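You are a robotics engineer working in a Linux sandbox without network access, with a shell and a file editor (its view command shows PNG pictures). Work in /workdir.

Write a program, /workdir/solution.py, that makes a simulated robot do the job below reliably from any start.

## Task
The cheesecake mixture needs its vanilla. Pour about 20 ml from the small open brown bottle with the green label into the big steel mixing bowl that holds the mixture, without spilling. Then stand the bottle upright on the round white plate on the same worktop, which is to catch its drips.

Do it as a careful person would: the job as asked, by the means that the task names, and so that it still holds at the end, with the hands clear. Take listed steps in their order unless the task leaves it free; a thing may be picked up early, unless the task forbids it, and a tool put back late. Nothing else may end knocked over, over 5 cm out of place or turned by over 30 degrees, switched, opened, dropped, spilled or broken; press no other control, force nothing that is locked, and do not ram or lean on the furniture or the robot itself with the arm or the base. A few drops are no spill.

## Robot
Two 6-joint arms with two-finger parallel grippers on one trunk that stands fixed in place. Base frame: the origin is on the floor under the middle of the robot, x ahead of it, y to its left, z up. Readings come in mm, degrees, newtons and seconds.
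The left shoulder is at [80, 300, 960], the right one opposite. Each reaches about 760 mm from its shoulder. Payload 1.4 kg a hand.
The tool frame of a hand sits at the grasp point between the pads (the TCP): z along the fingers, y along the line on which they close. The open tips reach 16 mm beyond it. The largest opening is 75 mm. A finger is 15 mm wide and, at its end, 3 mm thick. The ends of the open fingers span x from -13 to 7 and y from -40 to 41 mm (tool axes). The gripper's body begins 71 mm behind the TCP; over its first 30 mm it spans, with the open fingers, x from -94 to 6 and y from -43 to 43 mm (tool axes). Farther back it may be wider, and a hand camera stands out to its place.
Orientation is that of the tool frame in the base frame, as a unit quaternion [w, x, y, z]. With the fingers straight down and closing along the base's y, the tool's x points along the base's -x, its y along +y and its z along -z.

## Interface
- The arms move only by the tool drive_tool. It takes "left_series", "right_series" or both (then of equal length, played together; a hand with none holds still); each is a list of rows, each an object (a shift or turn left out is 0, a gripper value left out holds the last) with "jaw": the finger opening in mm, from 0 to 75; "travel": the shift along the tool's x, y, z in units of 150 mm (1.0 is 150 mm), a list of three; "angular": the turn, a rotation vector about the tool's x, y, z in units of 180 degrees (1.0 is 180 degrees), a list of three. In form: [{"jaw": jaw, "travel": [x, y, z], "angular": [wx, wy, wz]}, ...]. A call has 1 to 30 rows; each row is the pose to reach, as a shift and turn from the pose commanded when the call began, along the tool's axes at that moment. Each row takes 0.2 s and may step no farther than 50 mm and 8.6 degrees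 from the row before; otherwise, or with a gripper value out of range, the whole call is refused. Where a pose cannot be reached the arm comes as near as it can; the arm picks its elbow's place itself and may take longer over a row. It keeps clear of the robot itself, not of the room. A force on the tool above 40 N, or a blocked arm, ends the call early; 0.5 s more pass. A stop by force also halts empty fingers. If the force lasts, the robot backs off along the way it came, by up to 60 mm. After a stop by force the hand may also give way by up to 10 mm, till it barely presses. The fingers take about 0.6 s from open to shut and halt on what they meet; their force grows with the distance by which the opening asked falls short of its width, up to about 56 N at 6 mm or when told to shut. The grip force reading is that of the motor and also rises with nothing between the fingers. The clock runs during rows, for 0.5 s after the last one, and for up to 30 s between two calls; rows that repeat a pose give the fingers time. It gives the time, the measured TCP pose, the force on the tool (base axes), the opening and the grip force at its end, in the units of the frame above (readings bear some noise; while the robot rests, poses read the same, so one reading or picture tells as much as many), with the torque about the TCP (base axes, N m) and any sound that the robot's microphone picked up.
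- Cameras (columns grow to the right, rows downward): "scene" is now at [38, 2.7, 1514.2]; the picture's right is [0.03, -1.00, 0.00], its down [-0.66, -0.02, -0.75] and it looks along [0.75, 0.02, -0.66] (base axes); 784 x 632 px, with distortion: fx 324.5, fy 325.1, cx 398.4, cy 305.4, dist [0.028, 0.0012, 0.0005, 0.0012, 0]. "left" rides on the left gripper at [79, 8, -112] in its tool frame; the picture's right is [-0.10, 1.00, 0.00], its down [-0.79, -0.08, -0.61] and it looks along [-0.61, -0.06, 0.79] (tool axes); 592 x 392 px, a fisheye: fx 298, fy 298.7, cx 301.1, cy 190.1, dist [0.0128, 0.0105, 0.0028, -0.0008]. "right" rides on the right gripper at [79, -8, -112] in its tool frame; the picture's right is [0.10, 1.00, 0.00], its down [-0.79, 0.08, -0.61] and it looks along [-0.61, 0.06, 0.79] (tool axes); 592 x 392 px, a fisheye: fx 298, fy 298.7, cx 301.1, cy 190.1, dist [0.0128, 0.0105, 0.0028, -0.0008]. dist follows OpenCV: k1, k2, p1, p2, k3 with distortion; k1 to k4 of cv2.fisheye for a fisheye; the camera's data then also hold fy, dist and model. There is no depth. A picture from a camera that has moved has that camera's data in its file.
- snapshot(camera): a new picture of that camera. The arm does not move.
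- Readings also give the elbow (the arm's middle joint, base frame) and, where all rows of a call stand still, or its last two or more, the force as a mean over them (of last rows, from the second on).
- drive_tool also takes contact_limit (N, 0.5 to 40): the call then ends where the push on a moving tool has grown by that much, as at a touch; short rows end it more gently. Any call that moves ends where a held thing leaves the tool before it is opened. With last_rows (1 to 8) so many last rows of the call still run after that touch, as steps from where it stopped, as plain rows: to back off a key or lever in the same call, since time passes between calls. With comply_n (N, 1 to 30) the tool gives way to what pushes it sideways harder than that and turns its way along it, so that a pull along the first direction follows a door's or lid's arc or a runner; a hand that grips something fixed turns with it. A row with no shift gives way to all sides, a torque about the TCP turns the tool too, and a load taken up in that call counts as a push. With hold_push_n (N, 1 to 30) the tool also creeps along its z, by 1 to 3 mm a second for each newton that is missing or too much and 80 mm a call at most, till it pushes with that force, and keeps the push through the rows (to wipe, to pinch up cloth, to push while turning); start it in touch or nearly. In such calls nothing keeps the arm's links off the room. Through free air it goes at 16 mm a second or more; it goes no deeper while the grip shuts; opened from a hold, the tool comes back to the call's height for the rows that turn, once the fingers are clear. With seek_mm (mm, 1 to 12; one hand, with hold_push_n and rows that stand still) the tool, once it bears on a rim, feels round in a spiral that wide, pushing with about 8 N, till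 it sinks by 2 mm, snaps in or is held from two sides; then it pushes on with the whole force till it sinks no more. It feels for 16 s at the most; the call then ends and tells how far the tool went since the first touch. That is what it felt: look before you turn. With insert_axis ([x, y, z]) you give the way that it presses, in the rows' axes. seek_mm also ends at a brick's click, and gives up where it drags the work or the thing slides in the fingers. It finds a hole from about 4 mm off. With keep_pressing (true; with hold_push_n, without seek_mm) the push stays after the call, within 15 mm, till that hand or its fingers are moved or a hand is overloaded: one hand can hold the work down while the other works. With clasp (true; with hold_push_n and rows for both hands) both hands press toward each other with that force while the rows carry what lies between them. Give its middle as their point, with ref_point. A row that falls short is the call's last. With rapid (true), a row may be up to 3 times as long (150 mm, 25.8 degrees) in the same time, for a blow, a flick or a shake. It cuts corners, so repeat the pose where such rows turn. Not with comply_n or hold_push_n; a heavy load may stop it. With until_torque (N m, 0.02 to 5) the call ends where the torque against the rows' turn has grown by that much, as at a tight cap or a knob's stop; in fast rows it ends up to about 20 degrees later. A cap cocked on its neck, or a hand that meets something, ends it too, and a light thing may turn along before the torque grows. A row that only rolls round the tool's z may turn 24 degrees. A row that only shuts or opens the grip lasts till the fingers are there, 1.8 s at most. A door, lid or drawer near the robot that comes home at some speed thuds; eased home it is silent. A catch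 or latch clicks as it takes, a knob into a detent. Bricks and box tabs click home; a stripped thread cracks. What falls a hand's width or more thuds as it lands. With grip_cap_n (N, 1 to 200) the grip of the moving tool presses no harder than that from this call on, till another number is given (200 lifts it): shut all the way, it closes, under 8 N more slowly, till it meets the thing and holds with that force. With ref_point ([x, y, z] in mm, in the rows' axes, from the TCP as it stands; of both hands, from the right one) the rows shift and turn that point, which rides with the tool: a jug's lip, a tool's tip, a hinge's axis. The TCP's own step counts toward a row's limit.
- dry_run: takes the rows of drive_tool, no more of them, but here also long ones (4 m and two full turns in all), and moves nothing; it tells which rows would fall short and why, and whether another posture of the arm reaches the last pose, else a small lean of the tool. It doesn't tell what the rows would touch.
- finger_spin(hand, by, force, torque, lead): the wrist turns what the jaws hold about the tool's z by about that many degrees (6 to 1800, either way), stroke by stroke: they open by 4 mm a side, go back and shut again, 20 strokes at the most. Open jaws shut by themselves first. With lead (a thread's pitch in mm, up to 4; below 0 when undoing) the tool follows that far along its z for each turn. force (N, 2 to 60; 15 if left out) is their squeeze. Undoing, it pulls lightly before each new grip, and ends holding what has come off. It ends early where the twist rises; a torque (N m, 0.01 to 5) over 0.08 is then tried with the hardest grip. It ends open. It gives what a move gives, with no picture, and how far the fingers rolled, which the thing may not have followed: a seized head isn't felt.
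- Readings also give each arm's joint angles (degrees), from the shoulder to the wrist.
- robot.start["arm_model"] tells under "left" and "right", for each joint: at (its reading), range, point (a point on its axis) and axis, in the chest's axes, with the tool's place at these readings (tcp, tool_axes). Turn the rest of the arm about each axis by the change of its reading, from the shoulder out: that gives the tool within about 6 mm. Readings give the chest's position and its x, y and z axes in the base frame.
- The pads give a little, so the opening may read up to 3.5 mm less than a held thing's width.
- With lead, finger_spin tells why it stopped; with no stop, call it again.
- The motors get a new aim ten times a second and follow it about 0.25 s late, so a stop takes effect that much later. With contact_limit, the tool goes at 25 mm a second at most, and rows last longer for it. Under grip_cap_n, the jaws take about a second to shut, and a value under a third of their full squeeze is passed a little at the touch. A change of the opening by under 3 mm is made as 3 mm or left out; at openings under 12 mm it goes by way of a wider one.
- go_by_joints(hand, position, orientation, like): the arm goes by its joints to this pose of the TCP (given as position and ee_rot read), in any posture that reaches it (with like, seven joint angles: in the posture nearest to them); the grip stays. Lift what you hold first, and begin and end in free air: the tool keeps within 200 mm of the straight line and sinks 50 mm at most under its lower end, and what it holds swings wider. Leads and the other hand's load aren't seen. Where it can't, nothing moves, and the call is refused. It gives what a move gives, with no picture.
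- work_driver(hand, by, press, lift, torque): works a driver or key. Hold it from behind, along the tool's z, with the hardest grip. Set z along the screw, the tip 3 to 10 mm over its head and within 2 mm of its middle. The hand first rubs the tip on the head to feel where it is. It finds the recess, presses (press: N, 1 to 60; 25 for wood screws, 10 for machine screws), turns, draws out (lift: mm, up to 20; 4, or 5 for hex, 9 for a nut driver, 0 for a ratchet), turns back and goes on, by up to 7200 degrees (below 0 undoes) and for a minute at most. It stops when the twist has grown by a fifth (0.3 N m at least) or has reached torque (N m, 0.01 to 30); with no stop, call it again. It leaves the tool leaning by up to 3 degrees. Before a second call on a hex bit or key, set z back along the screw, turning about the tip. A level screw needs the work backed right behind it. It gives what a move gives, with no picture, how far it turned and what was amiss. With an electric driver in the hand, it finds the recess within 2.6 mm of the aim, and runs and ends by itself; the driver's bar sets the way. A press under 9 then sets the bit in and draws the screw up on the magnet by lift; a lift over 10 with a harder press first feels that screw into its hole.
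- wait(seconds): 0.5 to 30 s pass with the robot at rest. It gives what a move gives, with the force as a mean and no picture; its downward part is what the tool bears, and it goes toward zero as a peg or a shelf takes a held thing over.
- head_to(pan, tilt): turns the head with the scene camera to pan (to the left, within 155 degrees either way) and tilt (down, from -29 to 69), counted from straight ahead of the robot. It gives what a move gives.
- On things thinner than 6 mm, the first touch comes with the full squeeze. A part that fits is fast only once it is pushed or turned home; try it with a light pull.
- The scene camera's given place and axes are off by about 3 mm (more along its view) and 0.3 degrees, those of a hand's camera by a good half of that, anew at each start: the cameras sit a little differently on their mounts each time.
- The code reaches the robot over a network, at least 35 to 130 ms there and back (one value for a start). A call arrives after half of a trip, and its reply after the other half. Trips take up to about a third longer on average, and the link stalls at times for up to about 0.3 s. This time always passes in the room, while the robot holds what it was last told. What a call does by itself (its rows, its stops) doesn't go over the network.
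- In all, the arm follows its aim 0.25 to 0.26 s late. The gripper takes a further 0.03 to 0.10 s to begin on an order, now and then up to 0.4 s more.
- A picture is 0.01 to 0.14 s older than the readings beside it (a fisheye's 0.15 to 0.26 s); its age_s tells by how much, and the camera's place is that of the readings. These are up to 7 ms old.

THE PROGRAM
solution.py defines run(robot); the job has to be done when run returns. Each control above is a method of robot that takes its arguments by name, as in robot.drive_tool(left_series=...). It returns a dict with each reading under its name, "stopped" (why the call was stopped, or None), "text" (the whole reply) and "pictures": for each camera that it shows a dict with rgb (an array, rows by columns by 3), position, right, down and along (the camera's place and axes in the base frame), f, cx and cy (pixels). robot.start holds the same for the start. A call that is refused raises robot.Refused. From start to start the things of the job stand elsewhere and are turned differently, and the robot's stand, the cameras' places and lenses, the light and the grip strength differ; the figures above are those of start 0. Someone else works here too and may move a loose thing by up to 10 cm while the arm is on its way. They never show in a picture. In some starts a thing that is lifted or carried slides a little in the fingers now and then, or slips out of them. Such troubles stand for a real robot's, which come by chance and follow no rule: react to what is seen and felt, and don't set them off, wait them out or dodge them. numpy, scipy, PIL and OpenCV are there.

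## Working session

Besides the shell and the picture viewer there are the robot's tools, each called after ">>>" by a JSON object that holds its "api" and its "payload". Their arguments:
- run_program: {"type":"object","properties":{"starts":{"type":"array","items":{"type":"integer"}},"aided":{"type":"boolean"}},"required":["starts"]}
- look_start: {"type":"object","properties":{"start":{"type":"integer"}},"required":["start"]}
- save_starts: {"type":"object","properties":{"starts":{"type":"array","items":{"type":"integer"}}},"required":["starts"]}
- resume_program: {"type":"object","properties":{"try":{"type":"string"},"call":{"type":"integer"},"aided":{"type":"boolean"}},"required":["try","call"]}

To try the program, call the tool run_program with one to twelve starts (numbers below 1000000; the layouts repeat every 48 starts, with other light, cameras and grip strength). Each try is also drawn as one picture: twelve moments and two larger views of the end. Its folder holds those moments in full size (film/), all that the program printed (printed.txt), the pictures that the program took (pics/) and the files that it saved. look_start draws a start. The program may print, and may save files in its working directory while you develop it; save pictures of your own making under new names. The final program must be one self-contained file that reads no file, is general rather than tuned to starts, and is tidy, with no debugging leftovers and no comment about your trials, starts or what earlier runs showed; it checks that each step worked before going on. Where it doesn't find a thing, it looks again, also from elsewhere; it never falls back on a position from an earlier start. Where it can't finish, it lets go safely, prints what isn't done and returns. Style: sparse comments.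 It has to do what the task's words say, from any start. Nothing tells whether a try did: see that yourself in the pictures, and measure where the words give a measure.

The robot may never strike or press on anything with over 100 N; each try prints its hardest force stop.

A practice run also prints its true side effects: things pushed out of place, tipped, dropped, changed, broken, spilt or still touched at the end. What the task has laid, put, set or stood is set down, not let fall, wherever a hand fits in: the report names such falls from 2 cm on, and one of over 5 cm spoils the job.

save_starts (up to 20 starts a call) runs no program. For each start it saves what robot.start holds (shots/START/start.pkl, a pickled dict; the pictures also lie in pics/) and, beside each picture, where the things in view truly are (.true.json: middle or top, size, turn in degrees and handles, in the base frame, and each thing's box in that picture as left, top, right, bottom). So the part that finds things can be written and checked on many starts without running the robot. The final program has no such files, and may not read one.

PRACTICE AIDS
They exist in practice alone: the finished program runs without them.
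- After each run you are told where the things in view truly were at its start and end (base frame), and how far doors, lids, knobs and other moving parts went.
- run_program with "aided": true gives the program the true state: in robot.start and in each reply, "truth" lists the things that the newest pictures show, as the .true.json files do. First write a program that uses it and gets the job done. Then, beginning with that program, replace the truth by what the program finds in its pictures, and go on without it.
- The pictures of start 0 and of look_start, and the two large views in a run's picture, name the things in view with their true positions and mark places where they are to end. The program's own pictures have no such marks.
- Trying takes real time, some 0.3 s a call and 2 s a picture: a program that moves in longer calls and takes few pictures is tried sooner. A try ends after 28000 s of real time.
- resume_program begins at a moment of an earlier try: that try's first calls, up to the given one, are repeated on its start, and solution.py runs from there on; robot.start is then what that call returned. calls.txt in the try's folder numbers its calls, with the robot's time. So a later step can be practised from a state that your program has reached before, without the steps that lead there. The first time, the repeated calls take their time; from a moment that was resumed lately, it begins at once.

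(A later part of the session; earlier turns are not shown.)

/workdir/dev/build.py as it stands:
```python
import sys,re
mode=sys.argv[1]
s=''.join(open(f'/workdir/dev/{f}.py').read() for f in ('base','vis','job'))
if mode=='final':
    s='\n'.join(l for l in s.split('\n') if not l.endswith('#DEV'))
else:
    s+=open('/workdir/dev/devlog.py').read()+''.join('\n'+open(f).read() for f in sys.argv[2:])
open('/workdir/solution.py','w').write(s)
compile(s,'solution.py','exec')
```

>>> {"api": "run_program", "payload": {"starts": [192,194,195,196,198,199,201,204,206,207], "aided": true}}

```text
start 192: the program ran to its end; ended at 76 s after 51 calls; force stops 0; side effects: vanilla bottle tipped; spilled 75 ml or g; vanilla bottle is still touched; something was spilt; picture: runs/068_start192/film.png
truly, at the start (base frame, mm): vanilla extract bottle middle [580.0, 79.0, 962.0], turned -72.0 degrees; steel mixing bowl middle [720.0, 302.0, 973.0], turned -45.0 degrees; side plate middle [716.0, -163.0, 910.0], turned -70.0 degrees; mixer speed switch middle [438.0, 425.0, 1014.0], slid to -0.0 (shut 0.0, open 21.0); hand mixer middle [498.0, 397.0, 1002.0], turned -26.0 degrees; beater eject button middle [444.0, 423.0, 1062.0], slid to -0.0 (shut 0.0, open 5.0); beater middle [599.0, 329.0, 1057.0], turned 64.0 degrees; beater middle [614.0, 361.0, 1057.0], turned 64.0 degrees; right pan cupboard door middle [462.0, 357.0, 509.0], turned to 0.0 degrees (shut 0.0, open 92.0); front left ring key middle [713.0, 197.0, 903.0], slid to -0.0 (shut 0.0, open 2.0); back left ring key middle [732.0, 179.0, 903.0], slid to -0.0 (shut 0.0, open 2.0); dessert glass middle [449.0, 723.0, 941.0], turned -45.0 degrees
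truly, at the end (base frame, mm): vanilla extract bottle middle [646.0, -18.0, 1189.0], turned 62.0 degrees; steel mixing bowl middle [720.0, 302.0, 973.0], turned -45.0 degrees; side plate middle [716.0, -163.0, 910.0], turned -70.0 degrees; hob minus key middle [795.0, 116.0, 903.0], slid to -0.0 (shut 0.0, open 2.0); back right ring key middle [769.0, 142.0, 903.0], slid to -0.0 (shut 0.0, open 2.0); hob plus key middle [815.0, 96.0, 903.0], slid to -0.0 (shut 0.0, open 2.0); black bottle cap middle [856.0, -78.0, 908.0], turned -45.0 degrees; front right ring key middle [750.0, 161.0, 903.0], slid to -0.0 (shut 0.0, open 2.0); hob power key middle [841.0, 70.0, 903.0], slid to -0.0 (shut 0.0, open 2.0); back left ring key middle [732.0, 179.0, 903.0], slid to -0.0 (shut 0.0, open 2.0); beater middle [599.0, 329.0, 1057.0], turned 64.0 degrees; front left ring key middle [713.0, 197.0, 903.0], slid to -0.0 (shut 0.0, open 2.0); beater middle [614.0, 361.0, 1057.0], turned 64.0 degrees; mixer cord middle [916.0, 187.0, 909.0]
truly, parts that move: mixer speed switch slides from 0 (shut) to 21 (open) mm: -0 at the start, -0 to -0 on the way, -0 at the end; beater eject button slides from 0 (shut) to 5 (open) mm: -0 at the start, -0 to -0 on the way, -0 at the end; right pan cupboard door turns from 0 (shut) to 92 (open) degrees: 0 at the start, 0 to 0 on the way, 0 at the end; front left ring key slides from 0 (shut) to 2 (open) mm: -0 at the start, -0 to -0 on the way, -0 at the end; back left ring key slides from 0 (shut) to 2 (open) mm: -0 at the start, -0 to -0 on the way, -0 at the end; front right ring key slides from 0 (shut) to 2 (open) mm: -0 at the start, -0 to -0 on the way, -0 at the end; back right ring key slides from 0 (shut) to 2 (open) mm: -0 at the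 start, -0 to -0 on the way, -0 at the end; hob minus key slides from 0 (shut) to 2 (open) mm: -0 at the start, -0 to -0 on the way, -0 at the end
the bottle slipped from the fingers; trying again
The vanilla is poured and the bottle stands on the plate.

start 194: the program ran to its end; ended at 53 s after 30 calls; force stops 0; side effects: vanilla bottle tipped; spilled 79 ml or g; vanilla bottle is still touched; something was spilt; picture: runs/068_start194/film.png
truly, at the start (base frame, mm): vanilla extract bottle middle [581.0, 60.0, 962.0], turned -159.0 degrees; steel mixing bowl middle [685.0, 266.0, 973.0], turned -45.0 degrees; side plate middle [706.0, -228.0, 910.0], turned -146.0 degrees; hand mixer middle [463.0, 361.0, 1002.0], turned -26.0 degrees; beater middle [563.0, 294.0, 1057.0], turned 64.0 degrees; beater middle [579.0, 326.0, 1057.0], turned 64.0 degrees; front left ring key middle [678.0, 162.0, 903.0], slid to -0.0 (shut 0.0, open 2.0); back left ring key middle [697.0, 144.0, 903.0], slid to -0.0 (shut 0.0, open 2.0); right pan cupboard door middle [427.0, 321.0, 509.0], turned to 0.0 degrees (shut 0.0, open 92.0); bamboo chopping board middle [642.0, 542.0, 911.0], turned -47.0 degrees; strawberry middle [617.0, 589.0, 941.0], turned -25.0 degrees; top baking drawer middle [799.0, -170.0, 756.0], slid to 0.0 (shut 0.0, open 380.0)
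truly, at the end (base frame, mm): vanilla extract bottle middle [564.0, -37.0, 1209.0], turned -161.0 degrees; steel mixing bowl middle [685.0, 266.0, 973.0], turned -45.0 degrees; side plate middle [706.0, -228.0, 910.0], turned -146.0 degrees; beater middle [563.0, 294.0, 1057.0], turned 64.0 degrees; back right ring key middle [733.0, 107.0, 903.0], slid to -0.0 (shut 0.0, open 2.0); front right ring key middle [715.0, 125.0, 903.0], slid to -0.0 (shut 0.0, open 2.0); back left ring key middle [697.0, 144.0, 903.0], slid to -0.0 (shut 0.0, open 2.0); hob minus key middle [759.0, 81.0, 903.0], slid to -0.0 (shut 0.0, open 2.0); front left ring key middle [678.0, 162.0, 903.0], slid to -0.0 (shut 0.0, open 2.0); hob plus key middle [779.0, 61.0, 903.0], slid to -0.0 (shut 0.0, open 2.0); beater middle [579.0, 326.0, 1057.0], turned 64.0 degrees; hob power key middle [805.0, 35.0, 903.0], slid to -0.0 (shut 0.0, open 2.0); black bottle cap middle [820.0, -113.0, 908.0], turned -45.0 degrees
truly, parts that move: front left ring key slides from 0 (shut) to 2 (open) mm: -0 at the start, -0 to -0 on the way, -0 at the end; back left ring key slides from 0 (shut) to 2 (open) mm: -0 at the start, -0 to -0 on the way, -0 at the end; right pan cupboard door turns from 0 (shut) to 92 (open) degrees: 0 at the start, 0 to 0 on the way, 0 at the end; top baking drawer slides from 0 (shut) to 380 (open) mm: 0 at the start, 0 to 0 on the way, 0 at the end; front right ring key slides from 0 (shut) to 2 (open) mm: -0 at the start, -0 to -0 on the way, -0 at the end; back right ring key slides from 0 (shut) to 2 (open) mm: -0 at the start, -0 to -0 on the way, -0 at the end; hob minus key slides from 0 (shut) to 2 (open) mm: -0 at the start, -0 to -0 on the way, -0 at the end; hob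 plus key slides from 0 (shut) to 2 (open) mm: -0 at the start, -0 to -0 on the way, -0 at the end
The vanilla is poured and the bottle stands on the plate.

start 195: the program ran to its end; ended at 52 s after 30 calls; force stops 0; side effects: vanilla bottle tipped; spilled 60 ml or g; vanilla bottle is still touched; something was spilt; picture: runs/068_start195/film.png
truly, at the start (base frame, mm): vanilla extract bottle middle [648.0, -40.0, 962.0], turned 86.0 degrees; steel mixing bowl middle [649.0, 231.0, 973.0], turned -45.0 degrees; side plate middle [614.0, -225.0, 910.0], turned -42.0 degrees; mixer speed switch middle [368.0, 355.0, 1014.0], slid to -0.0 (shut 0.0, open 21.0); hand mixer middle [428.0, 326.0, 1002.0], turned -26.0 degrees; beater middle [528.0, 258.0, 1057.0], turned 64.0 degrees; beater middle [543.0, 291.0, 1057.0], turned 64.0 degrees; front left ring key middle [643.0, 127.0, 903.0], slid to -0.0 (shut 0.0, open 2.0); right pan cupboard door middle [391.0, 286.0, 509.0], turned to 0.0 degrees (shut 0.0, open 92.0); back left ring key middle [661.0, 108.0, 903.0], slid to -0.0 (shut 0.0, open 2.0); top baking drawer middle [764.0, -205.0, 756.0], slid to 0.0 (shut 0.0, open 380.0); bamboo chopping board middle [607.0, 507.0, 911.0], turned -47.0 degrees; front right ring key middle [680.0, 90.0, 903.0], slid to -0.0 (shut 0.0, open 2.0); black bottle cap middle [785.0, -148.0, 908.0], turned -45.0 degrees; dessert glass middle [378.0, 653.0, 941.0], turned -45.0 degrees; strawberry middle [582.0, 554.0, 941.0], turned -25.0 degrees
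truly, at the end (base frame, mm): vanilla extract bottle middle [555.0, -78.0, 1202.0], turned -76.0 degrees; steel mixing bowl middle [649.0, 231.0, 973.0], turned -45.0 degrees; side plate middle [614.0, -225.0, 910.0], turned -42.0 degrees; beater middle [528.0, 258.0, 1057.0], turned 64.0 degrees; back right ring key middle [698.0, 71.0, 903.0], slid to -0.0 (shut 0.0, open 2.0); hob minus key middle [724.0, 45.0, 903.0], slid to -0.0 (shut 0.0, open 2.0); front right ring key middle [680.0, 90.0, 903.0], slid to -0.0 (shut 0.0, open 2.0); back left ring key middle [661.0, 108.0, 903.0], slid to -0.0 (shut 0.0, open 2.0); hob plus key middle [744.0, 25.0, 903.0], slid to -0.0 (shut 0.0, open 2.0); front left ring key middle [643.0, 127.0, 903.0], slid to -0.0 (shut 0.0, open 2.0); black bottle cap middle [785.0, -148.0, 908.0], turned -45.0 degrees; hob power key middle [770.0, -1.0, 903.0], slid to -0.0 (shut 0.0, open 2.0); beater middle [543.0, 291.0, 1057.0], turned 64.0 degrees
truly, parts that move: mixer speed switch slides from 0 (shut) to 21 (open) mm: -0 at the start, -0 to -0 on the way, -0 at the end; front left ring key slides from 0 (shut) to 2 (open) mm: -0 at the start, -0 to -0 on the way, -0 at the end; right pan cupboard door turns from 0 (shut) to 92 (open) degrees: 0 at the start, 0 to 0 on the way, 0 at the end; back left ring key slides from 0 (shut) to 2 (open) mm: -0 at the start, -0 to -0 on the way, -0 at the end; top baking drawer slides from 0 (shut) to 380 (open) mm: 0 at the start, 0 to 0 on the way, 0 at the end; front right ring key slides from 0 (shut) to 2 (open) mm: -0 at the start, -0 to -0 on the way, -0 at the end; back right ring key slides from 0 (shut) to 2 (open) mm: -0 at the start, -0 to -0 on the way, -0 at the end; hob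 minus key slides from 0 (shut) to 2 (open) mm: -0 at the start, -0 to -0 on the way, -0 at the end
The vanilla is poured and the bottle stands on the plate.

start 196: the program ran to its end; ended at 48 s after 25 calls; force stops 0; side effects: vanilla bottle tipped; spilled 60 ml or g; vanilla bottle is still touched; something was spilt; picture: runs/068_start196/film.png
truly, at the start (base frame, mm): vanilla extract bottle middle [549.0, 77.0, 962.0], turned 164.0 degrees; steel mixing bowl middle [685.0, 266.0, 973.0], turned -45.0 degrees; side plate middle [679.0, -113.0, 910.0], turned -45.0 degrees; hand mixer middle [463.0, 361.0, 1002.0], turned -26.0 degrees; beater middle [563.0, 294.0, 1057.0], turned 64.0 degrees; beater middle [579.0, 326.0, 1057.0], turned 64.0 degrees; front left ring key middle [678.0, 162.0, 903.0], slid to -0.0 (shut 0.0, open 2.0); back left ring key middle [697.0, 144.0, 903.0], slid to -0.0 (shut 0.0, open 2.0); front right ring key middle [715.0, 125.0, 903.0], slid to -0.0 (shut 0.0, open 2.0); back right ring key middle [733.0, 107.0, 903.0], slid to -0.0 (shut 0.0, open 2.0); right pan cupboard door middle [427.0, 321.0, 509.0], turned to 0.0 degrees (shut 0.0, open 92.0); hob minus key middle [759.0, 81.0, 903.0], slid to -0.0 (shut 0.0, open 2.0); bamboo chopping board middle [642.0, 542.0, 911.0], turned -47.0 degrees; hob plus key middle [779.0, 61.0, 903.0], slid to -0.0 (shut 0.0, open 2.0); strawberry middle [617.0, 589.0, 941.0], turned -25.0 degrees; top baking drawer middle [799.0, -170.0, 756.0], slid to 0.0 (shut 0.0, open 380.0)
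truly, at the end (base frame, mm): vanilla extract bottle middle [607.0, -36.0, 1194.0], turned -142.0 degrees; steel mixing bowl middle [685.0, 266.0, 973.0], turned -45.0 degrees; side plate middle [679.0, -113.0, 910.0], turned -45.0 degrees; back right ring key middle [733.0, 107.0, 903.0], slid to -0.0 (shut 0.0, open 2.0); beater middle [563.0, 294.0, 1057.0], turned 64.0 degrees; hob minus key middle [759.0, 81.0, 903.0], slid to -0.0 (shut 0.0, open 2.0); front right ring key middle [715.0, 125.0, 903.0], slid to -0.0 (shut 0.0, open 2.0); hob plus key middle [779.0, 61.0, 903.0], slid to -0.0 (shut 0.0, open 2.0); back left ring key middle [697.0, 144.0, 903.0], slid to -0.0 (shut 0.0, open 2.0); hob power key middle [805.0, 35.0, 903.0], slid to -0.0 (shut 0.0, open 2.0); front left ring key middle [678.0, 162.0, 903.0], slid to -0.0 (shut 0.0, open 2.0); black bottle cap middle [820.0, -113.0, 908.0], turned -45.0 degrees; beater middle [579.0, 326.0, 1057.0], turned 64.0 degrees; mixer cord middle [881.0, 151.0, 909.0]
truly, parts that move: front left ring key slides from 0 (shut) to 2 (open) mm: -0 at the start, -0 to -0 on the way, -0 at the end; back left ring key slides from 0 (shut) to 2 (open) mm: -0 at the start, -0 to -0 on the way, -0 at the end; front right ring key slides from 0 (shut) to 2 (open) mm: -0 at the start, -0 to -0 on the way, -0 at the end; back right ring key slides from 0 (shut) to 2 (open) mm: -0 at the start, -0 to -0 on the way, -0 at the end; right pan cupboard door turns from 0 (shut) to 92 (open) degrees: 0 at the start, 0 to 0 on the way, 0 at the end; hob minus key slides from 0 (shut) to 2 (open) mm: -0 at the start, -0 to -0 on the way, -0 at the end; hob plus key slides from 0 (shut) to 2 (open) mm: -0 at the start, -0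 to -0 on the way, -0 at the end; top baking drawer slides from 0 (shut) to 380 (open) mm: 0 at the start, 0 to 0 on the way, 0 at the end
The vanilla is poured and the bottle stands on the plate.

start 198: the program ran to its end; ended at 50 s after 26 calls; force stops 0; side effects: vanilla bottle tipped; spilled 67 ml or g; vanilla bottle is still touched; something was spilt; picture: runs/068_start198/film.png
truly, at the start (base frame, mm): vanilla extract bottle middle [528.0, 78.0, 962.0], turned -143.0 degrees; steel mixing bowl middle [649.0, 302.0, 973.0], turned -45.0 degrees; side plate middle [621.0, -147.0, 910.0], turned -107.0 degrees; mixer speed switch middle [368.0, 425.0, 1014.0], slid to -0.0 (shut 0.0, open 21.0); hand mixer middle [428.0, 397.0, 1002.0], turned -26.0 degrees; beater middle [528.0, 329.0, 1057.0], turned 64.0 degrees; beater middle [543.0, 361.0, 1057.0], turned 64.0 degrees; front left ring key middle [643.0, 197.0, 903.0], slid to -0.0 (shut 0.0, open 2.0); back left ring key middle [661.0, 179.0, 903.0], slid to -0.0 (shut 0.0, open 2.0); right pan cupboard door middle [391.0, 357.0, 509.0], turned to 0.0 degrees (shut 0.0, open 92.0); front right ring key middle [680.0, 161.0, 903.0], slid to -0.0 (shut 0.0, open 2.0); bamboo chopping board middle [607.0, 577.0, 911.0], turned -47.0 degrees; back right ring key middle [698.0, 142.0, 903.0], slid to -0.0 (shut 0.0, open 2.0); top baking drawer middle [764.0, -134.0, 756.0], slid to 0.0 (shut 0.0, open 380.0); strawberry middle [582.0, 624.0, 941.0], turned -25.0 degrees; dessert glass middle [378.0, 723.0, 941.0], turned -45.0 degrees
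truly, at the end (base frame, mm): vanilla extract bottle middle [574.0, -4.0, 1191.0], turned 157.0 degrees; steel mixing bowl middle [649.0, 302.0, 973.0], turned -45.0 degrees; side plate middle [621.0, -147.0, 910.0], turned -107.0 degrees; hob minus key middle [724.0, 116.0, 903.0], slid to -0.0 (shut 0.0, open 2.0); back right ring key middle [698.0, 142.0, 903.0], slid to -0.0 (shut 0.0, open 2.0); hob plus key middle [744.0, 96.0, 903.0], slid to -0.0 (shut 0.0, open 2.0); front right ring key middle [680.0, 161.0, 903.0], slid to -0.0 (shut 0.0, open 2.0); beater middle [528.0, 329.0, 1057.0], turned 64.0 degrees; back left ring key middle [661.0, 179.0, 903.0], slid to -0.0 (shut 0.0, open 2.0); black bottle cap middle [785.0, -78.0, 908.0], turned -45.0 degrees; hob power key middle [770.0, 70.0, 903.0], slid to -0.0 (shut 0.0, open 2.0); front left ring key middle [643.0, 197.0, 903.0], slid to -0.0 (shut 0.0, open 2.0); beater middle [543.0, 361.0, 1057.0], turned 64.0 degrees; mixer cord middle [846.0, 187.0, 909.0]
truly, parts that move: mixer speed switch slides from 0 (shut) to 21 (open) mm: -0 at the start, -0 to -0 on the way, -0 at the end; front left ring key slides from 0 (shut) to 2 (open) mm: -0 at the start, -0 to -0 on the way, -0 at the end; back left ring key slides from 0 (shut) to 2 (open) mm: -0 at the start, -0 to -0 on the way, -0 at the end; right pan cupboard door turns from 0 (shut) to 92 (open) degrees: 0 at the start, 0 to 0 on the way, 0 at the end; front right ring key slides from 0 (shut) to 2 (open) mm: -0 at the start, -0 to -0 on the way, -0 at the end; back right ring key slides from 0 (shut) to 2 (open) mm: -0 at the start, -0 to -0 on the way, -0 at the end; top baking drawer slides from 0 (shut) to 380 (open) mm: 0 at the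 start, 0 to 0 on the way, 0 at the end; hob minus key slides from 0 (shut) to 2 (open) mm: -0 at the start, -0 to -0 on the way, -0 at the end
The vanilla is poured and the bottle stands on the plate.

start 199: the program ran to its end; ended at 49 s after 27 calls; force stops 0; side effects: vanilla bottle tipped; spilled 60 ml or g; vanilla bottle is still touched; something was spilt; picture: runs/068_start199/film.png
truly, at the start (base frame, mm): vanilla extract bottle middle [564.0, 30.0, 962.0], turned 38.0 degrees; steel mixing bowl middle [685.0, 266.0, 973.0], turned -45.0 degrees; side plate middle [680.0, -227.0, 910.0], turned 30.0 degrees; hand mixer middle [463.0, 361.0, 1002.0], turned -26.0 degrees; beater middle [563.0, 294.0, 1057.0], turned 64.0 degrees; beater middle [579.0, 326.0, 1057.0], turned 64.0 degrees; front left ring key middle [678.0, 162.0, 903.0], slid to -0.0 (shut 0.0, open 2.0); back left ring key middle [697.0, 144.0, 903.0], slid to -0.0 (shut 0.0, open 2.0); front right ring key middle [715.0, 125.0, 903.0], slid to -0.0 (shut 0.0, open 2.0); back right ring key middle [733.0, 107.0, 903.0], slid to -0.0 (shut 0.0, open 2.0); right pan cupboard door middle [427.0, 321.0, 509.0], turned to 0.0 degrees (shut 0.0, open 92.0); hob minus key middle [759.0, 81.0, 903.0], slid to -0.0 (shut 0.0, open 2.0); bamboo chopping board middle [642.0, 542.0, 911.0], turned -47.0 degrees; hob plus key middle [779.0, 61.0, 903.0], slid to -0.0 (shut 0.0, open 2.0); strawberry middle [617.0, 589.0, 941.0], turned -25.0 degrees; top baking drawer middle [799.0, -170.0, 756.0], slid to 0.0 (shut 0.0, open 380.0)
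truly, at the end (base frame, mm): vanilla extract bottle middle [573.0, -33.0, 1206.0], turned -28.0 degrees; steel mixing bowl middle [685.0, 266.0, 973.0], turned -45.0 degrees; side plate middle [680.0, -227.0, 910.0], turned 30.0 degrees; beater middle [563.0, 294.0, 1057.0], turned 64.0 degrees; back right ring key middle [733.0, 107.0, 903.0], slid to -0.0 (shut 0.0, open 2.0); front right ring key middle [715.0, 125.0, 903.0], slid to -0.0 (shut 0.0, open 2.0); back left ring key middle [697.0, 144.0, 903.0], slid to -0.0 (shut 0.0, open 2.0); hob minus key middle [759.0, 81.0, 903.0], slid to -0.0 (shut 0.0, open 2.0); front left ring key middle [678.0, 162.0, 903.0], slid to -0.0 (shut 0.0, open 2.0); hob plus key middle [779.0, 61.0, 903.0], slid to -0.0 (shut 0.0, open 2.0); beater middle [579.0, 326.0, 1057.0], turned 64.0 degrees; hob power key middle [805.0, 35.0, 903.0], slid to -0.0 (shut 0.0, open 2.0); black bottle cap middle [820.0, -113.0, 908.0], turned -45.0 degrees
truly, parts that move: front left ring key slides from 0 (shut) to 2 (open) mm: -0 at the start, -0 to -0 on the way, -0 at the end; back left ring key slides from 0 (shut) to 2 (open) mm: -0 at the start, -0 to -0 on the way, -0 at the end; front right ring key slides from 0 (shut) to 2 (open) mm: -0 at the start, -0 to -0 on the way, -0 at the end; back right ring key slides from 0 (shut) to 2 (open) mm: -0 at the start, -0 to -0 on the way, -0 at the end; right pan cupboard door turns from 0 (shut) to 92 (open) degrees: 0 at the start, 0 to 0 on the way, 0 at the end; hob minus key slides from 0 (shut) to 2 (open) mm: -0 at the start, -0 to -0 on the way, -0 at the end; hob plus key slides from 0 (shut) to 2 (open) mm: -0 at the start, -0 to -0 on the way, -0 at the end; top baking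 drawer slides from 0 (shut) to 380 (open) mm: 0 at the start, 0 to 0 on the way, 0 at the end
The vanilla is poured and the bottle stands on the plate.

start 201: the program ran to its end; ended at 51 s after 28 calls; force stops 0; side effects: vanilla bottle tipped; spilled 79 ml or g; vanilla bottle is still touched; something was spilt; picture: runs/068_start201/film.png
truly, at the start (base frame, mm): vanilla extract bottle middle [586.0, -47.0, 962.0], turned 159.0 degrees; steel mixing bowl middle [685.0, 266.0, 973.0], turned -45.0 degrees; side plate middle [668.0, -209.0, 910.0], turned 130.0 degrees; hand mixer middle [463.0, 361.0, 1002.0], turned -26.0 degrees; beater middle [563.0, 294.0, 1057.0], turned 64.0 degrees; beater middle [579.0, 326.0, 1057.0], turned 64.0 degrees; front left ring key middle [678.0, 162.0, 903.0], slid to -0.0 (shut 0.0, open 2.0); back left ring key middle [697.0, 144.0, 903.0], slid to -0.0 (shut 0.0, open 2.0); front right ring key middle [715.0, 125.0, 903.0], slid to -0.0 (shut 0.0, open 2.0); back right ring key middle [733.0, 107.0, 903.0], slid to -0.0 (shut 0.0, open 2.0); right pan cupboard door middle [427.0, 321.0, 509.0], turned to 0.0 degrees (shut 0.0, open 92.0); hob minus key middle [759.0, 81.0, 903.0], slid to -0.0 (shut 0.0, open 2.0); bamboo chopping board middle [642.0, 542.0, 911.0], turned -47.0 degrees; hob plus key middle [779.0, 61.0, 903.0], slid to -0.0 (shut 0.0, open 2.0); strawberry middle [617.0, 589.0, 941.0], turned -25.0 degrees; top baking drawer middle [799.0, -170.0, 756.0], slid to 0.0 (shut 0.0, open 380.0)
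truly, at the end (base frame, mm): vanilla extract bottle middle [602.0, -30.0, 1201.0], turned -165.0 degrees; steel mixing bowl middle [685.0, 266.0, 973.0], turned -45.0 degrees; side plate middle [668.0, -209.0, 910.0], turned 130.0 degrees; beater middle [563.0, 294.0, 1057.0], turned 64.0 degrees; back right ring key middle [733.0, 107.0, 903.0], slid to -0.0 (shut 0.0, open 2.0); hob minus key middle [759.0, 81.0, 903.0], slid to -0.0 (shut 0.0, open 2.0); front right ring key middle [715.0, 125.0, 903.0], slid to -0.0 (shut 0.0, open 2.0); hob plus key middle [779.0, 61.0, 903.0], slid to -0.0 (shut 0.0, open 2.0); back left ring key middle [697.0, 144.0, 903.0], slid to -0.0 (shut 0.0, open 2.0); front left ring key middle [678.0, 162.0, 903.0], slid to -0.0 (shut 0.0, open 2.0); hob power key middle [805.0, 35.0, 903.0], slid to -0.0 (shut 0.0, open 2.0); black bottle cap middle [820.0, -113.0, 908.0], turned -45.0 degrees; beater middle [579.0, 326.0, 1057.0], turned 64.0 degrees
truly, parts that move: front left ring key slides from 0 (shut) to 2 (open) mm: -0 at the start, -0 to -0 on the way, -0 at the end; back left ring key slides from 0 (shut) to 2 (open) mm: -0 at the start, -0 to -0 on the way, -0 at the end; front right ring key slides from 0 (shut) to 2 (open) mm: -0 at the start, -0 to -0 on the way, -0 at the end; back right ring key slides from 0 (shut) to 2 (open) mm: -0 at the start, -0 to -0 on the way, -0 at the end; right pan cupboard door turns from 0 (shut) to 92 (open) degrees: 0 at the start, 0 to 0 on the way, 0 at the end; hob minus key slides from 0 (shut) to 2 (open) mm: -0 at the start, -0 to -0 on the way, -0 at the end; hob plus key slides from 0 (shut) to 2 (open) mm: -0 at the start, -0 to -0 on the way, -0 at the end; top baking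 drawer slides from 0 (shut) to 380 (open) mm: 0 at the start, 0 to 0 on the way, 0 at the end
The vanilla is poured and the bottle stands on the plate.

start 204: the program ran to its end; ended at 48 s after 25 calls; force stops 0; side effects: vanilla bottle tipped; spilled 78 ml or g; vanilla bottle is still touched; something was spilt; picture: runs/068_start204/film.png
truly, at the start (base frame, mm): vanilla extract bottle middle [563.0, 55.0, 962.0], turned 173.0 degrees; steel mixing bowl middle [720.0, 302.0, 973.0], turned -45.0 degrees; side plate middle [692.0, -132.0, 910.0], turned -152.0 degrees; mixer speed switch middle [438.0, 425.0, 1014.0], slid to -0.0 (shut 0.0, open 21.0); hand mixer middle [498.0, 397.0, 1002.0], turned -26.0 degrees; beater eject button middle [444.0, 423.0, 1062.0], slid to -0.0 (shut 0.0, open 5.0); beater middle [599.0, 329.0, 1057.0], turned 64.0 degrees; beater middle [614.0, 361.0, 1057.0], turned 64.0 degrees; right pan cupboard door middle [462.0, 357.0, 509.0], turned to 0.0 degrees (shut 0.0, open 92.0); front left ring key middle [713.0, 197.0, 903.0], slid to -0.0 (shut 0.0, open 2.0); back left ring key middle [732.0, 179.0, 903.0], slid to -0.0 (shut 0.0, open 2.0); dessert glass middle [449.0, 723.0, 941.0], turned -45.0 degrees
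truly, at the end (base frame, mm): vanilla extract bottle middle [624.0, -8.0, 1201.0], turned -169.0 degrees; steel mixing bowl middle [720.0, 302.0, 973.0], turned -45.0 degrees; side plate middle [692.0, -132.0, 910.0], turned -152.0 degrees; beater middle [599.0, 329.0, 1057.0], turned 64.0 degrees; back right ring key middle [769.0, 142.0, 903.0], slid to -0.0 (shut 0.0, open 2.0); hob minus key middle [795.0, 116.0, 903.0], slid to -0.0 (shut 0.0, open 2.0); front right ring key middle [750.0, 161.0, 903.0], slid to -0.0 (shut 0.0, open 2.0); hob plus key middle [815.0, 96.0, 903.0], slid to -0.0 (shut 0.0, open 2.0); back left ring key middle [732.0, 179.0, 903.0], slid to -0.0 (shut 0.0, open 2.0); front left ring key middle [713.0, 197.0, 903.0], slid to -0.0 (shut 0.0, open 2.0); black bottle cap middle [856.0, -78.0, 908.0], turned -45.0 degrees; hob power key middle [841.0, 70.0, 903.0], slid to -0.0 (shut 0.0, open 2.0); beater middle [614.0, 361.0, 1057.0], turned 64.0 degrees
truly, parts that move: mixer speed switch slides from 0 (shut) to 21 (open) mm: -0 at the start, -0 to -0 on the way, -0 at the end; beater eject button slides from 0 (shut) to 5 (open) mm: -0 at the start, -0 to -0 on the way, -0 at the end; right pan cupboard door turns from 0 (shut) to 92 (open) degrees: 0 at the start, 0 to 0 on the way, 0 at the end; front left ring key slides from 0 (shut) to 2 (open) mm: -0 at the start, -0 to -0 on the way, -0 at the end; back left ring key slides from 0 (shut) to 2 (open) mm: -0 at the start, -0 to -0 on the way, -0 at the end; front right ring key slides from 0 (shut) to 2 (open) mm: -0 at the start, -0 to -0 on the way, -0 at the end; back right ring key slides from 0 (shut) to 2 (open) mm: -0 at the start, -0 to -0 on the way, -0 at the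 end; hob minus key slides from 0 (shut) to 2 (open) mm: -0 at the start, -0 to -0 on the way, -0 at the end
The vanilla is poured and the bottle stands on the plate.

start 206: the program ran to its end; ended at 48 s after 23 calls; force stops 0; side effects: vanilla bottle tipped; spilled 69 ml or g; vanilla bottle is still touched; something was spilt; picture: runs/068_start206/film.png
truly, at the start (base frame, mm): vanilla extract bottle middle [573.0, 60.0, 962.0], turned 75.0 degrees; steel mixing bowl middle [685.0, 266.0, 973.0], turned -45.0 degrees; side plate middle [675.0, -185.0, 910.0], turned 142.0 degrees; hand mixer middle [463.0, 361.0, 1002.0], turned -26.0 degrees; beater middle [563.0, 294.0, 1057.0], turned 64.0 degrees; beater middle [579.0, 326.0, 1057.0], turned 64.0 degrees; front left ring key middle [678.0, 162.0, 903.0], slid to -0.0 (shut 0.0, open 2.0); back left ring key middle [697.0, 144.0, 903.0], slid to -0.0 (shut 0.0, open 2.0); front right ring key middle [715.0, 125.0, 903.0], slid to -0.0 (shut 0.0, open 2.0); back right ring key middle [733.0, 107.0, 903.0], slid to -0.0 (shut 0.0, open 2.0); right pan cupboard door middle [427.0, 321.0, 509.0], turned to 0.0 degrees (shut 0.0, open 92.0); hob minus key middle [759.0, 81.0, 903.0], slid to -0.0 (shut 0.0, open 2.0); bamboo chopping board middle [642.0, 542.0, 911.0], turned -47.0 degrees; hob plus key middle [779.0, 61.0, 903.0], slid to -0.0 (shut 0.0, open 2.0); strawberry middle [617.0, 589.0, 941.0], turned -25.0 degrees; top baking drawer middle [799.0, -170.0, 756.0], slid to 0.0 (shut 0.0, open 380.0)
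truly, at the end (base frame, mm): vanilla extract bottle middle [636.0, -42.0, 1186.0], turned -34.0 degrees; steel mixing bowl middle [685.0, 266.0, 973.0], turned -45.0 degrees; side plate middle [675.0, -185.0, 910.0], turned 142.0 degrees; hob minus key middle [759.0, 81.0, 903.0], slid to -0.0 (shut 0.0, open 2.0); hob plus key middle [779.0, 61.0, 903.0], slid to -0.0 (shut 0.0, open 2.0); black bottle cap middle [820.0, -113.0, 908.0], turned -45.0 degrees; back right ring key middle [733.0, 107.0, 903.0], slid to -0.0 (shut 0.0, open 2.0); hob power key middle [805.0, 35.0, 903.0], slid to -0.0 (shut 0.0, open 2.0); front right ring key middle [715.0, 125.0, 903.0], slid to -0.0 (shut 0.0, open 2.0); back left ring key middle [697.0, 144.0, 903.0], slid to -0.0 (shut 0.0, open 2.0); front left ring key middle [678.0, 162.0, 903.0], slid to -0.0 (shut 0.0, open 2.0); beater middle [563.0, 294.0, 1057.0], turned 64.0 degrees; beater middle [579.0, 326.0, 1057.0], turned 64.0 degrees; mixer cord middle [881.0, 151.0, 909.0]
truly, parts that move: front left ring key slides from 0 (shut) to 2 (open) mm: -0 at the start, -0 to -0 on the way, -0 at the end; back left ring key slides from 0 (shut) to 2 (open) mm: -0 at the start, -0 to -0 on the way, -0 at the end; front right ring key slides from 0 (shut) to 2 (open) mm: -0 at the start, -0 to -0 on the way, -0 at the end; back right ring key slides from 0 (shut) to 2 (open) mm: -0 at the start, -0 to -0 on the way, -0 at the end; right pan cupboard door turns from 0 (shut) to 92 (open) degrees: 0 at the start, 0 to 0 on the way, 0 at the end; hob minus key slides from 0 (shut) to 2 (open) mm: -0 at the start, -0 to -0 on the way, -0 at the end; hob plus key slides from 0 (shut) to 2 (open) mm: -0 at the start, -0 to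 -0 on the way, -0 at the end; top baking drawer slides from 0 (shut) to 380 (open) mm: 0 at the start, 0 to 0 on the way, 0 at the end
The vanilla is poured and the bottle stands on the plate.

start 207: the program ran to its end; ended at 48 s after 23 calls; force stops 0; side effects: vanilla bottle tipped; spilled 70 ml or g; vanilla bottle is still touched; something was spilt; picture: runs/068_start207/film.png
truly, at the start (base frame, mm): vanilla extract bottle middle [554.0, 37.0, 962.0], turned -160.0 degrees; steel mixing bowl middle [685.0, 266.0, 973.0], turned -45.0 degrees; side plate middle [682.0, -189.0, 910.0], turned 60.0 degrees; hand mixer middle [463.0, 361.0, 1002.0], turned -26.0 degrees; beater middle [563.0, 294.0, 1057.0], turned 64.0 degrees; beater middle [579.0, 326.0, 1057.0], turned 64.0 degrees; front left ring key middle [678.0, 162.0, 903.0], slid to -0.0 (shut 0.0, open 2.0); back left ring key middle [697.0, 144.0, 903.0], slid to -0.0 (shut 0.0, open 2.0); front right ring key middle [715.0, 125.0, 903.0], slid to -0.0 (shut 0.0, open 2.0); back right ring key middle [733.0, 107.0, 903.0], slid to -0.0 (shut 0.0, open 2.0); right pan cupboard door middle [427.0, 321.0, 509.0], turned to 0.0 degrees (shut 0.0, open 92.0); hob minus key middle [759.0, 81.0, 903.0], slid to -0.0 (shut 0.0, open 2.0); bamboo chopping board middle [642.0, 542.0, 911.0], turned -47.0 degrees; hob plus key middle [779.0, 61.0, 903.0], slid to -0.0 (shut 0.0, open 2.0); strawberry middle [617.0, 589.0, 941.0], turned -25.0 degrees; top baking drawer middle [799.0, -170.0, 756.0], slid to 0.0 (shut 0.0, open 380.0)
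truly, at the end (base frame, mm): vanilla extract bottle middle [598.0, -40.0, 1197.0], turned 171.0 degrees; steel mixing bowl middle [685.0, 266.0, 973.0], turned -45.0 degrees; side plate middle [682.0, -189.0, 910.0], turned 60.0 degrees; beater middle [563.0, 294.0, 1057.0], turned 64.0 degrees; back right ring key middle [733.0, 107.0, 903.0], slid to -0.0 (shut 0.0, open 2.0); hob minus key middle [759.0, 81.0, 903.0], slid to -0.0 (shut 0.0, open 2.0); front right ring key middle [715.0, 125.0, 903.0], slid to -0.0 (shut 0.0, open 2.0); hob plus key middle [779.0, 61.0, 903.0], slid to -0.0 (shut 0.0, open 2.0); back left ring key middle [697.0, 144.0, 903.0], slid to -0.0 (shut 0.0, open 2.0); black bottle cap middle [820.0, -113.0, 908.0], turned -45.0 degrees; hob power key middle [805.0, 35.0, 903.0], slid to -0.0 (shut 0.0, open 2.0); front left ring key middle [678.0, 162.0, 903.0], slid to -0.0 (shut 0.0, open 2.0); beater middle [579.0, 326.0, 1057.0], turned 64.0 degrees
truly, parts that move: front left ring key slides from 0 (shut) to 2 (open) mm: -0 at the start, -0 to -0 on the way, -0 at the end; back left ring key slides from 0 (shut) to 2 (open) mm: -0 at the start, -0 to -0 on the way, -0 at the end; front right ring key slides from 0 (shut) to 2 (open) mm: -0 at the start, -0 to -0 on the way, -0 at the end; back right ring key slides from 0 (shut) to 2 (open) mm: -0 at the start, -0 to -0 on the way, -0 at the end; right pan cupboard door turns from 0 (shut) to 92 (open) degrees: 0 at the start, 0 to 0 on the way, 0 at the end; hob minus key slides from 0 (shut) to 2 (open) mm: -0 at the start, -0 to -0 on the way, -0 at the end; hob plus key slides from 0 (shut) to 2 (open) mm: -0 at the start, -0 to -0 on the way, -0 at the end; top baking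 drawer slides from 0 (shut) to 380 (open) mm: 0 at the start, 0 to 0 on the way, 0 at the end
The vanilla is poured and the bottle stands on the plate.
```

```bash
cd /workdir; python3 dev/build.py final; cmp solution.py dev/final_v10.py && echo restored
```

```text
restored
```

```bash
cd /workdir; cmp solution.py runs/057_start207/solution.py && cmp solution.py runs/046_start175/solution.py && echo "identical to tested file"; grep -nE "DEV|truth|log\(|show\(|open\(|pickle|imwrite|imread|np\.load|np\.save" solution.py; grep -n "^import\|^from" solution.py; grep -n "#" solution.py; python3 -m pyflakes solution.py 2>&1 | head -5
```

```text
identical to tested file
218:        self.log = np.log(cv2.GaussianBlur(self.rgb, (0, 0), 0.6) + 10)
2:from contextlib import suppress
4:import cv2
5:import numpy as np
6:from scipy.spatial.transform import Rotation as Rot
10:# Shapes of the things; STRIPES are the heights of the label's two pale borders.
16:# Least scores of a sighting, by a hand camera and by the scene camera.
21:# The lip is held over the half of the bowl that the beaters leave free.
25:# The first drops slop over a little before the level reaches the lip.
473:        # The pouring grip is flat and shallow, so that the lower finger stays out of the stream.
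python3.13: No module named pyflakes
```

>>> {"api": "run_program", "payload": {"starts": [194], "aided": true}}

```text
start 194: the program ran to its end; ended at 144 s after 239 calls; force stops 0; side effects: none; picture: runs/069_start194/film.png
truly, at the start (base frame, mm): vanilla extract bottle middle [581.0, 60.0, 962.0], turned -159.0 degrees; steel mixing bowl middle [685.0, 266.0, 973.0], turned -45.0 degrees; side plate middle [706.0, -228.0, 910.0], turned -146.0 degrees; hand mixer middle [463.0, 361.0, 1002.0], turned -26.0 degrees; beater middle [563.0, 294.0, 1057.0], turned 64.0 degrees; beater middle [579.0, 326.0, 1057.0], turned 64.0 degrees; front left ring key middle [678.0, 162.0, 903.0], slid to -0.0 (shut 0.0, open 2.0); back left ring key middle [697.0, 144.0, 903.0], slid to -0.0 (shut 0.0, open 2.0); right pan cupboard door middle [427.0, 321.0, 509.0], turned to 0.0 degrees (shut 0.0, open 92.0); bamboo chopping board middle [642.0, 542.0, 911.0], turned -47.0 degrees; strawberry middle [617.0, 589.0, 941.0], turned -25.0 degrees; top baking drawer middle [799.0, -170.0, 756.0], slid to 0.0 (shut 0.0, open 380.0)
truly, at the end (base frame, mm): vanilla extract bottle middle [702.0, -227.0, 968.0], turned 142.0 degrees; steel mixing bowl middle [685.0, 266.0, 973.0], turned -45.0 degrees; side plate middle [706.0, -228.0, 910.0], turned -146.0 degrees; mixer speed switch middle [403.0, 390.0, 1014.0], slid to -0.0 (shut 0.0, open 21.0); beater eject button middle [409.0, 387.0, 1062.0], slid to -0.0 (shut 0.0, open 5.0); hand mixer middle [463.0, 361.0, 1002.0], turned -26.0 degrees; beater middle [563.0, 294.0, 1057.0], turned 64.0 degrees; beater middle [579.0, 326.0, 1057.0], turned 64.0 degrees; front left ring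 key middle [678.0, 162.0, 903.0], slid to -0.0 (shut 0.0, open 2.0); back left ring key middle [697.0, 144.0, 903.0], slid to -0.0 (shut 0.0, open 2.0); front right ring key middle [715.0, 125.0, 903.0], slid to -0.0 (shut 0.0, open 2.0); dessert glass middle [414.0, 688.0, 941.0], turned -45.0 degrees
truly, parts that move: front left ring key slides from 0 (shut) to 2 (open) mm: -0 at the start, -0 to -0 on the way, -0 at the end; back left ring key slides from 0 (shut) to 2 (open) mm: -0 at the start, -0 to -0 on the way, -0 at the end; right pan cupboard door turns from 0 (shut) to 92 (open) degrees: 0 at the start, 0 to 0 on the way, 0 at the end; top baking drawer slides from 0 (shut) to 380 (open) mm: 0 at the start, 0 to 0 on the way, 0 at the end; front right ring key slides from 0 (shut) to 2 (open) mm: -0 at the start, -0 to -0 on the way, -0 at the end; back right ring key slides from 0 (shut) to 2 (open) mm: -0 at the start, -0 to -0 on the way, -0 at the end; hob minus key slides from 0 (shut) to 2 (open) mm: -0 at the start, -0 to -0 on the way, -0 at the end; hob plus key slides from 0 (shut) to 2 (open) mm: -0 at the start, -0 to -0 on the way, -0 at the end
The vanilla is poured and the bottle stands on the plate.
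```

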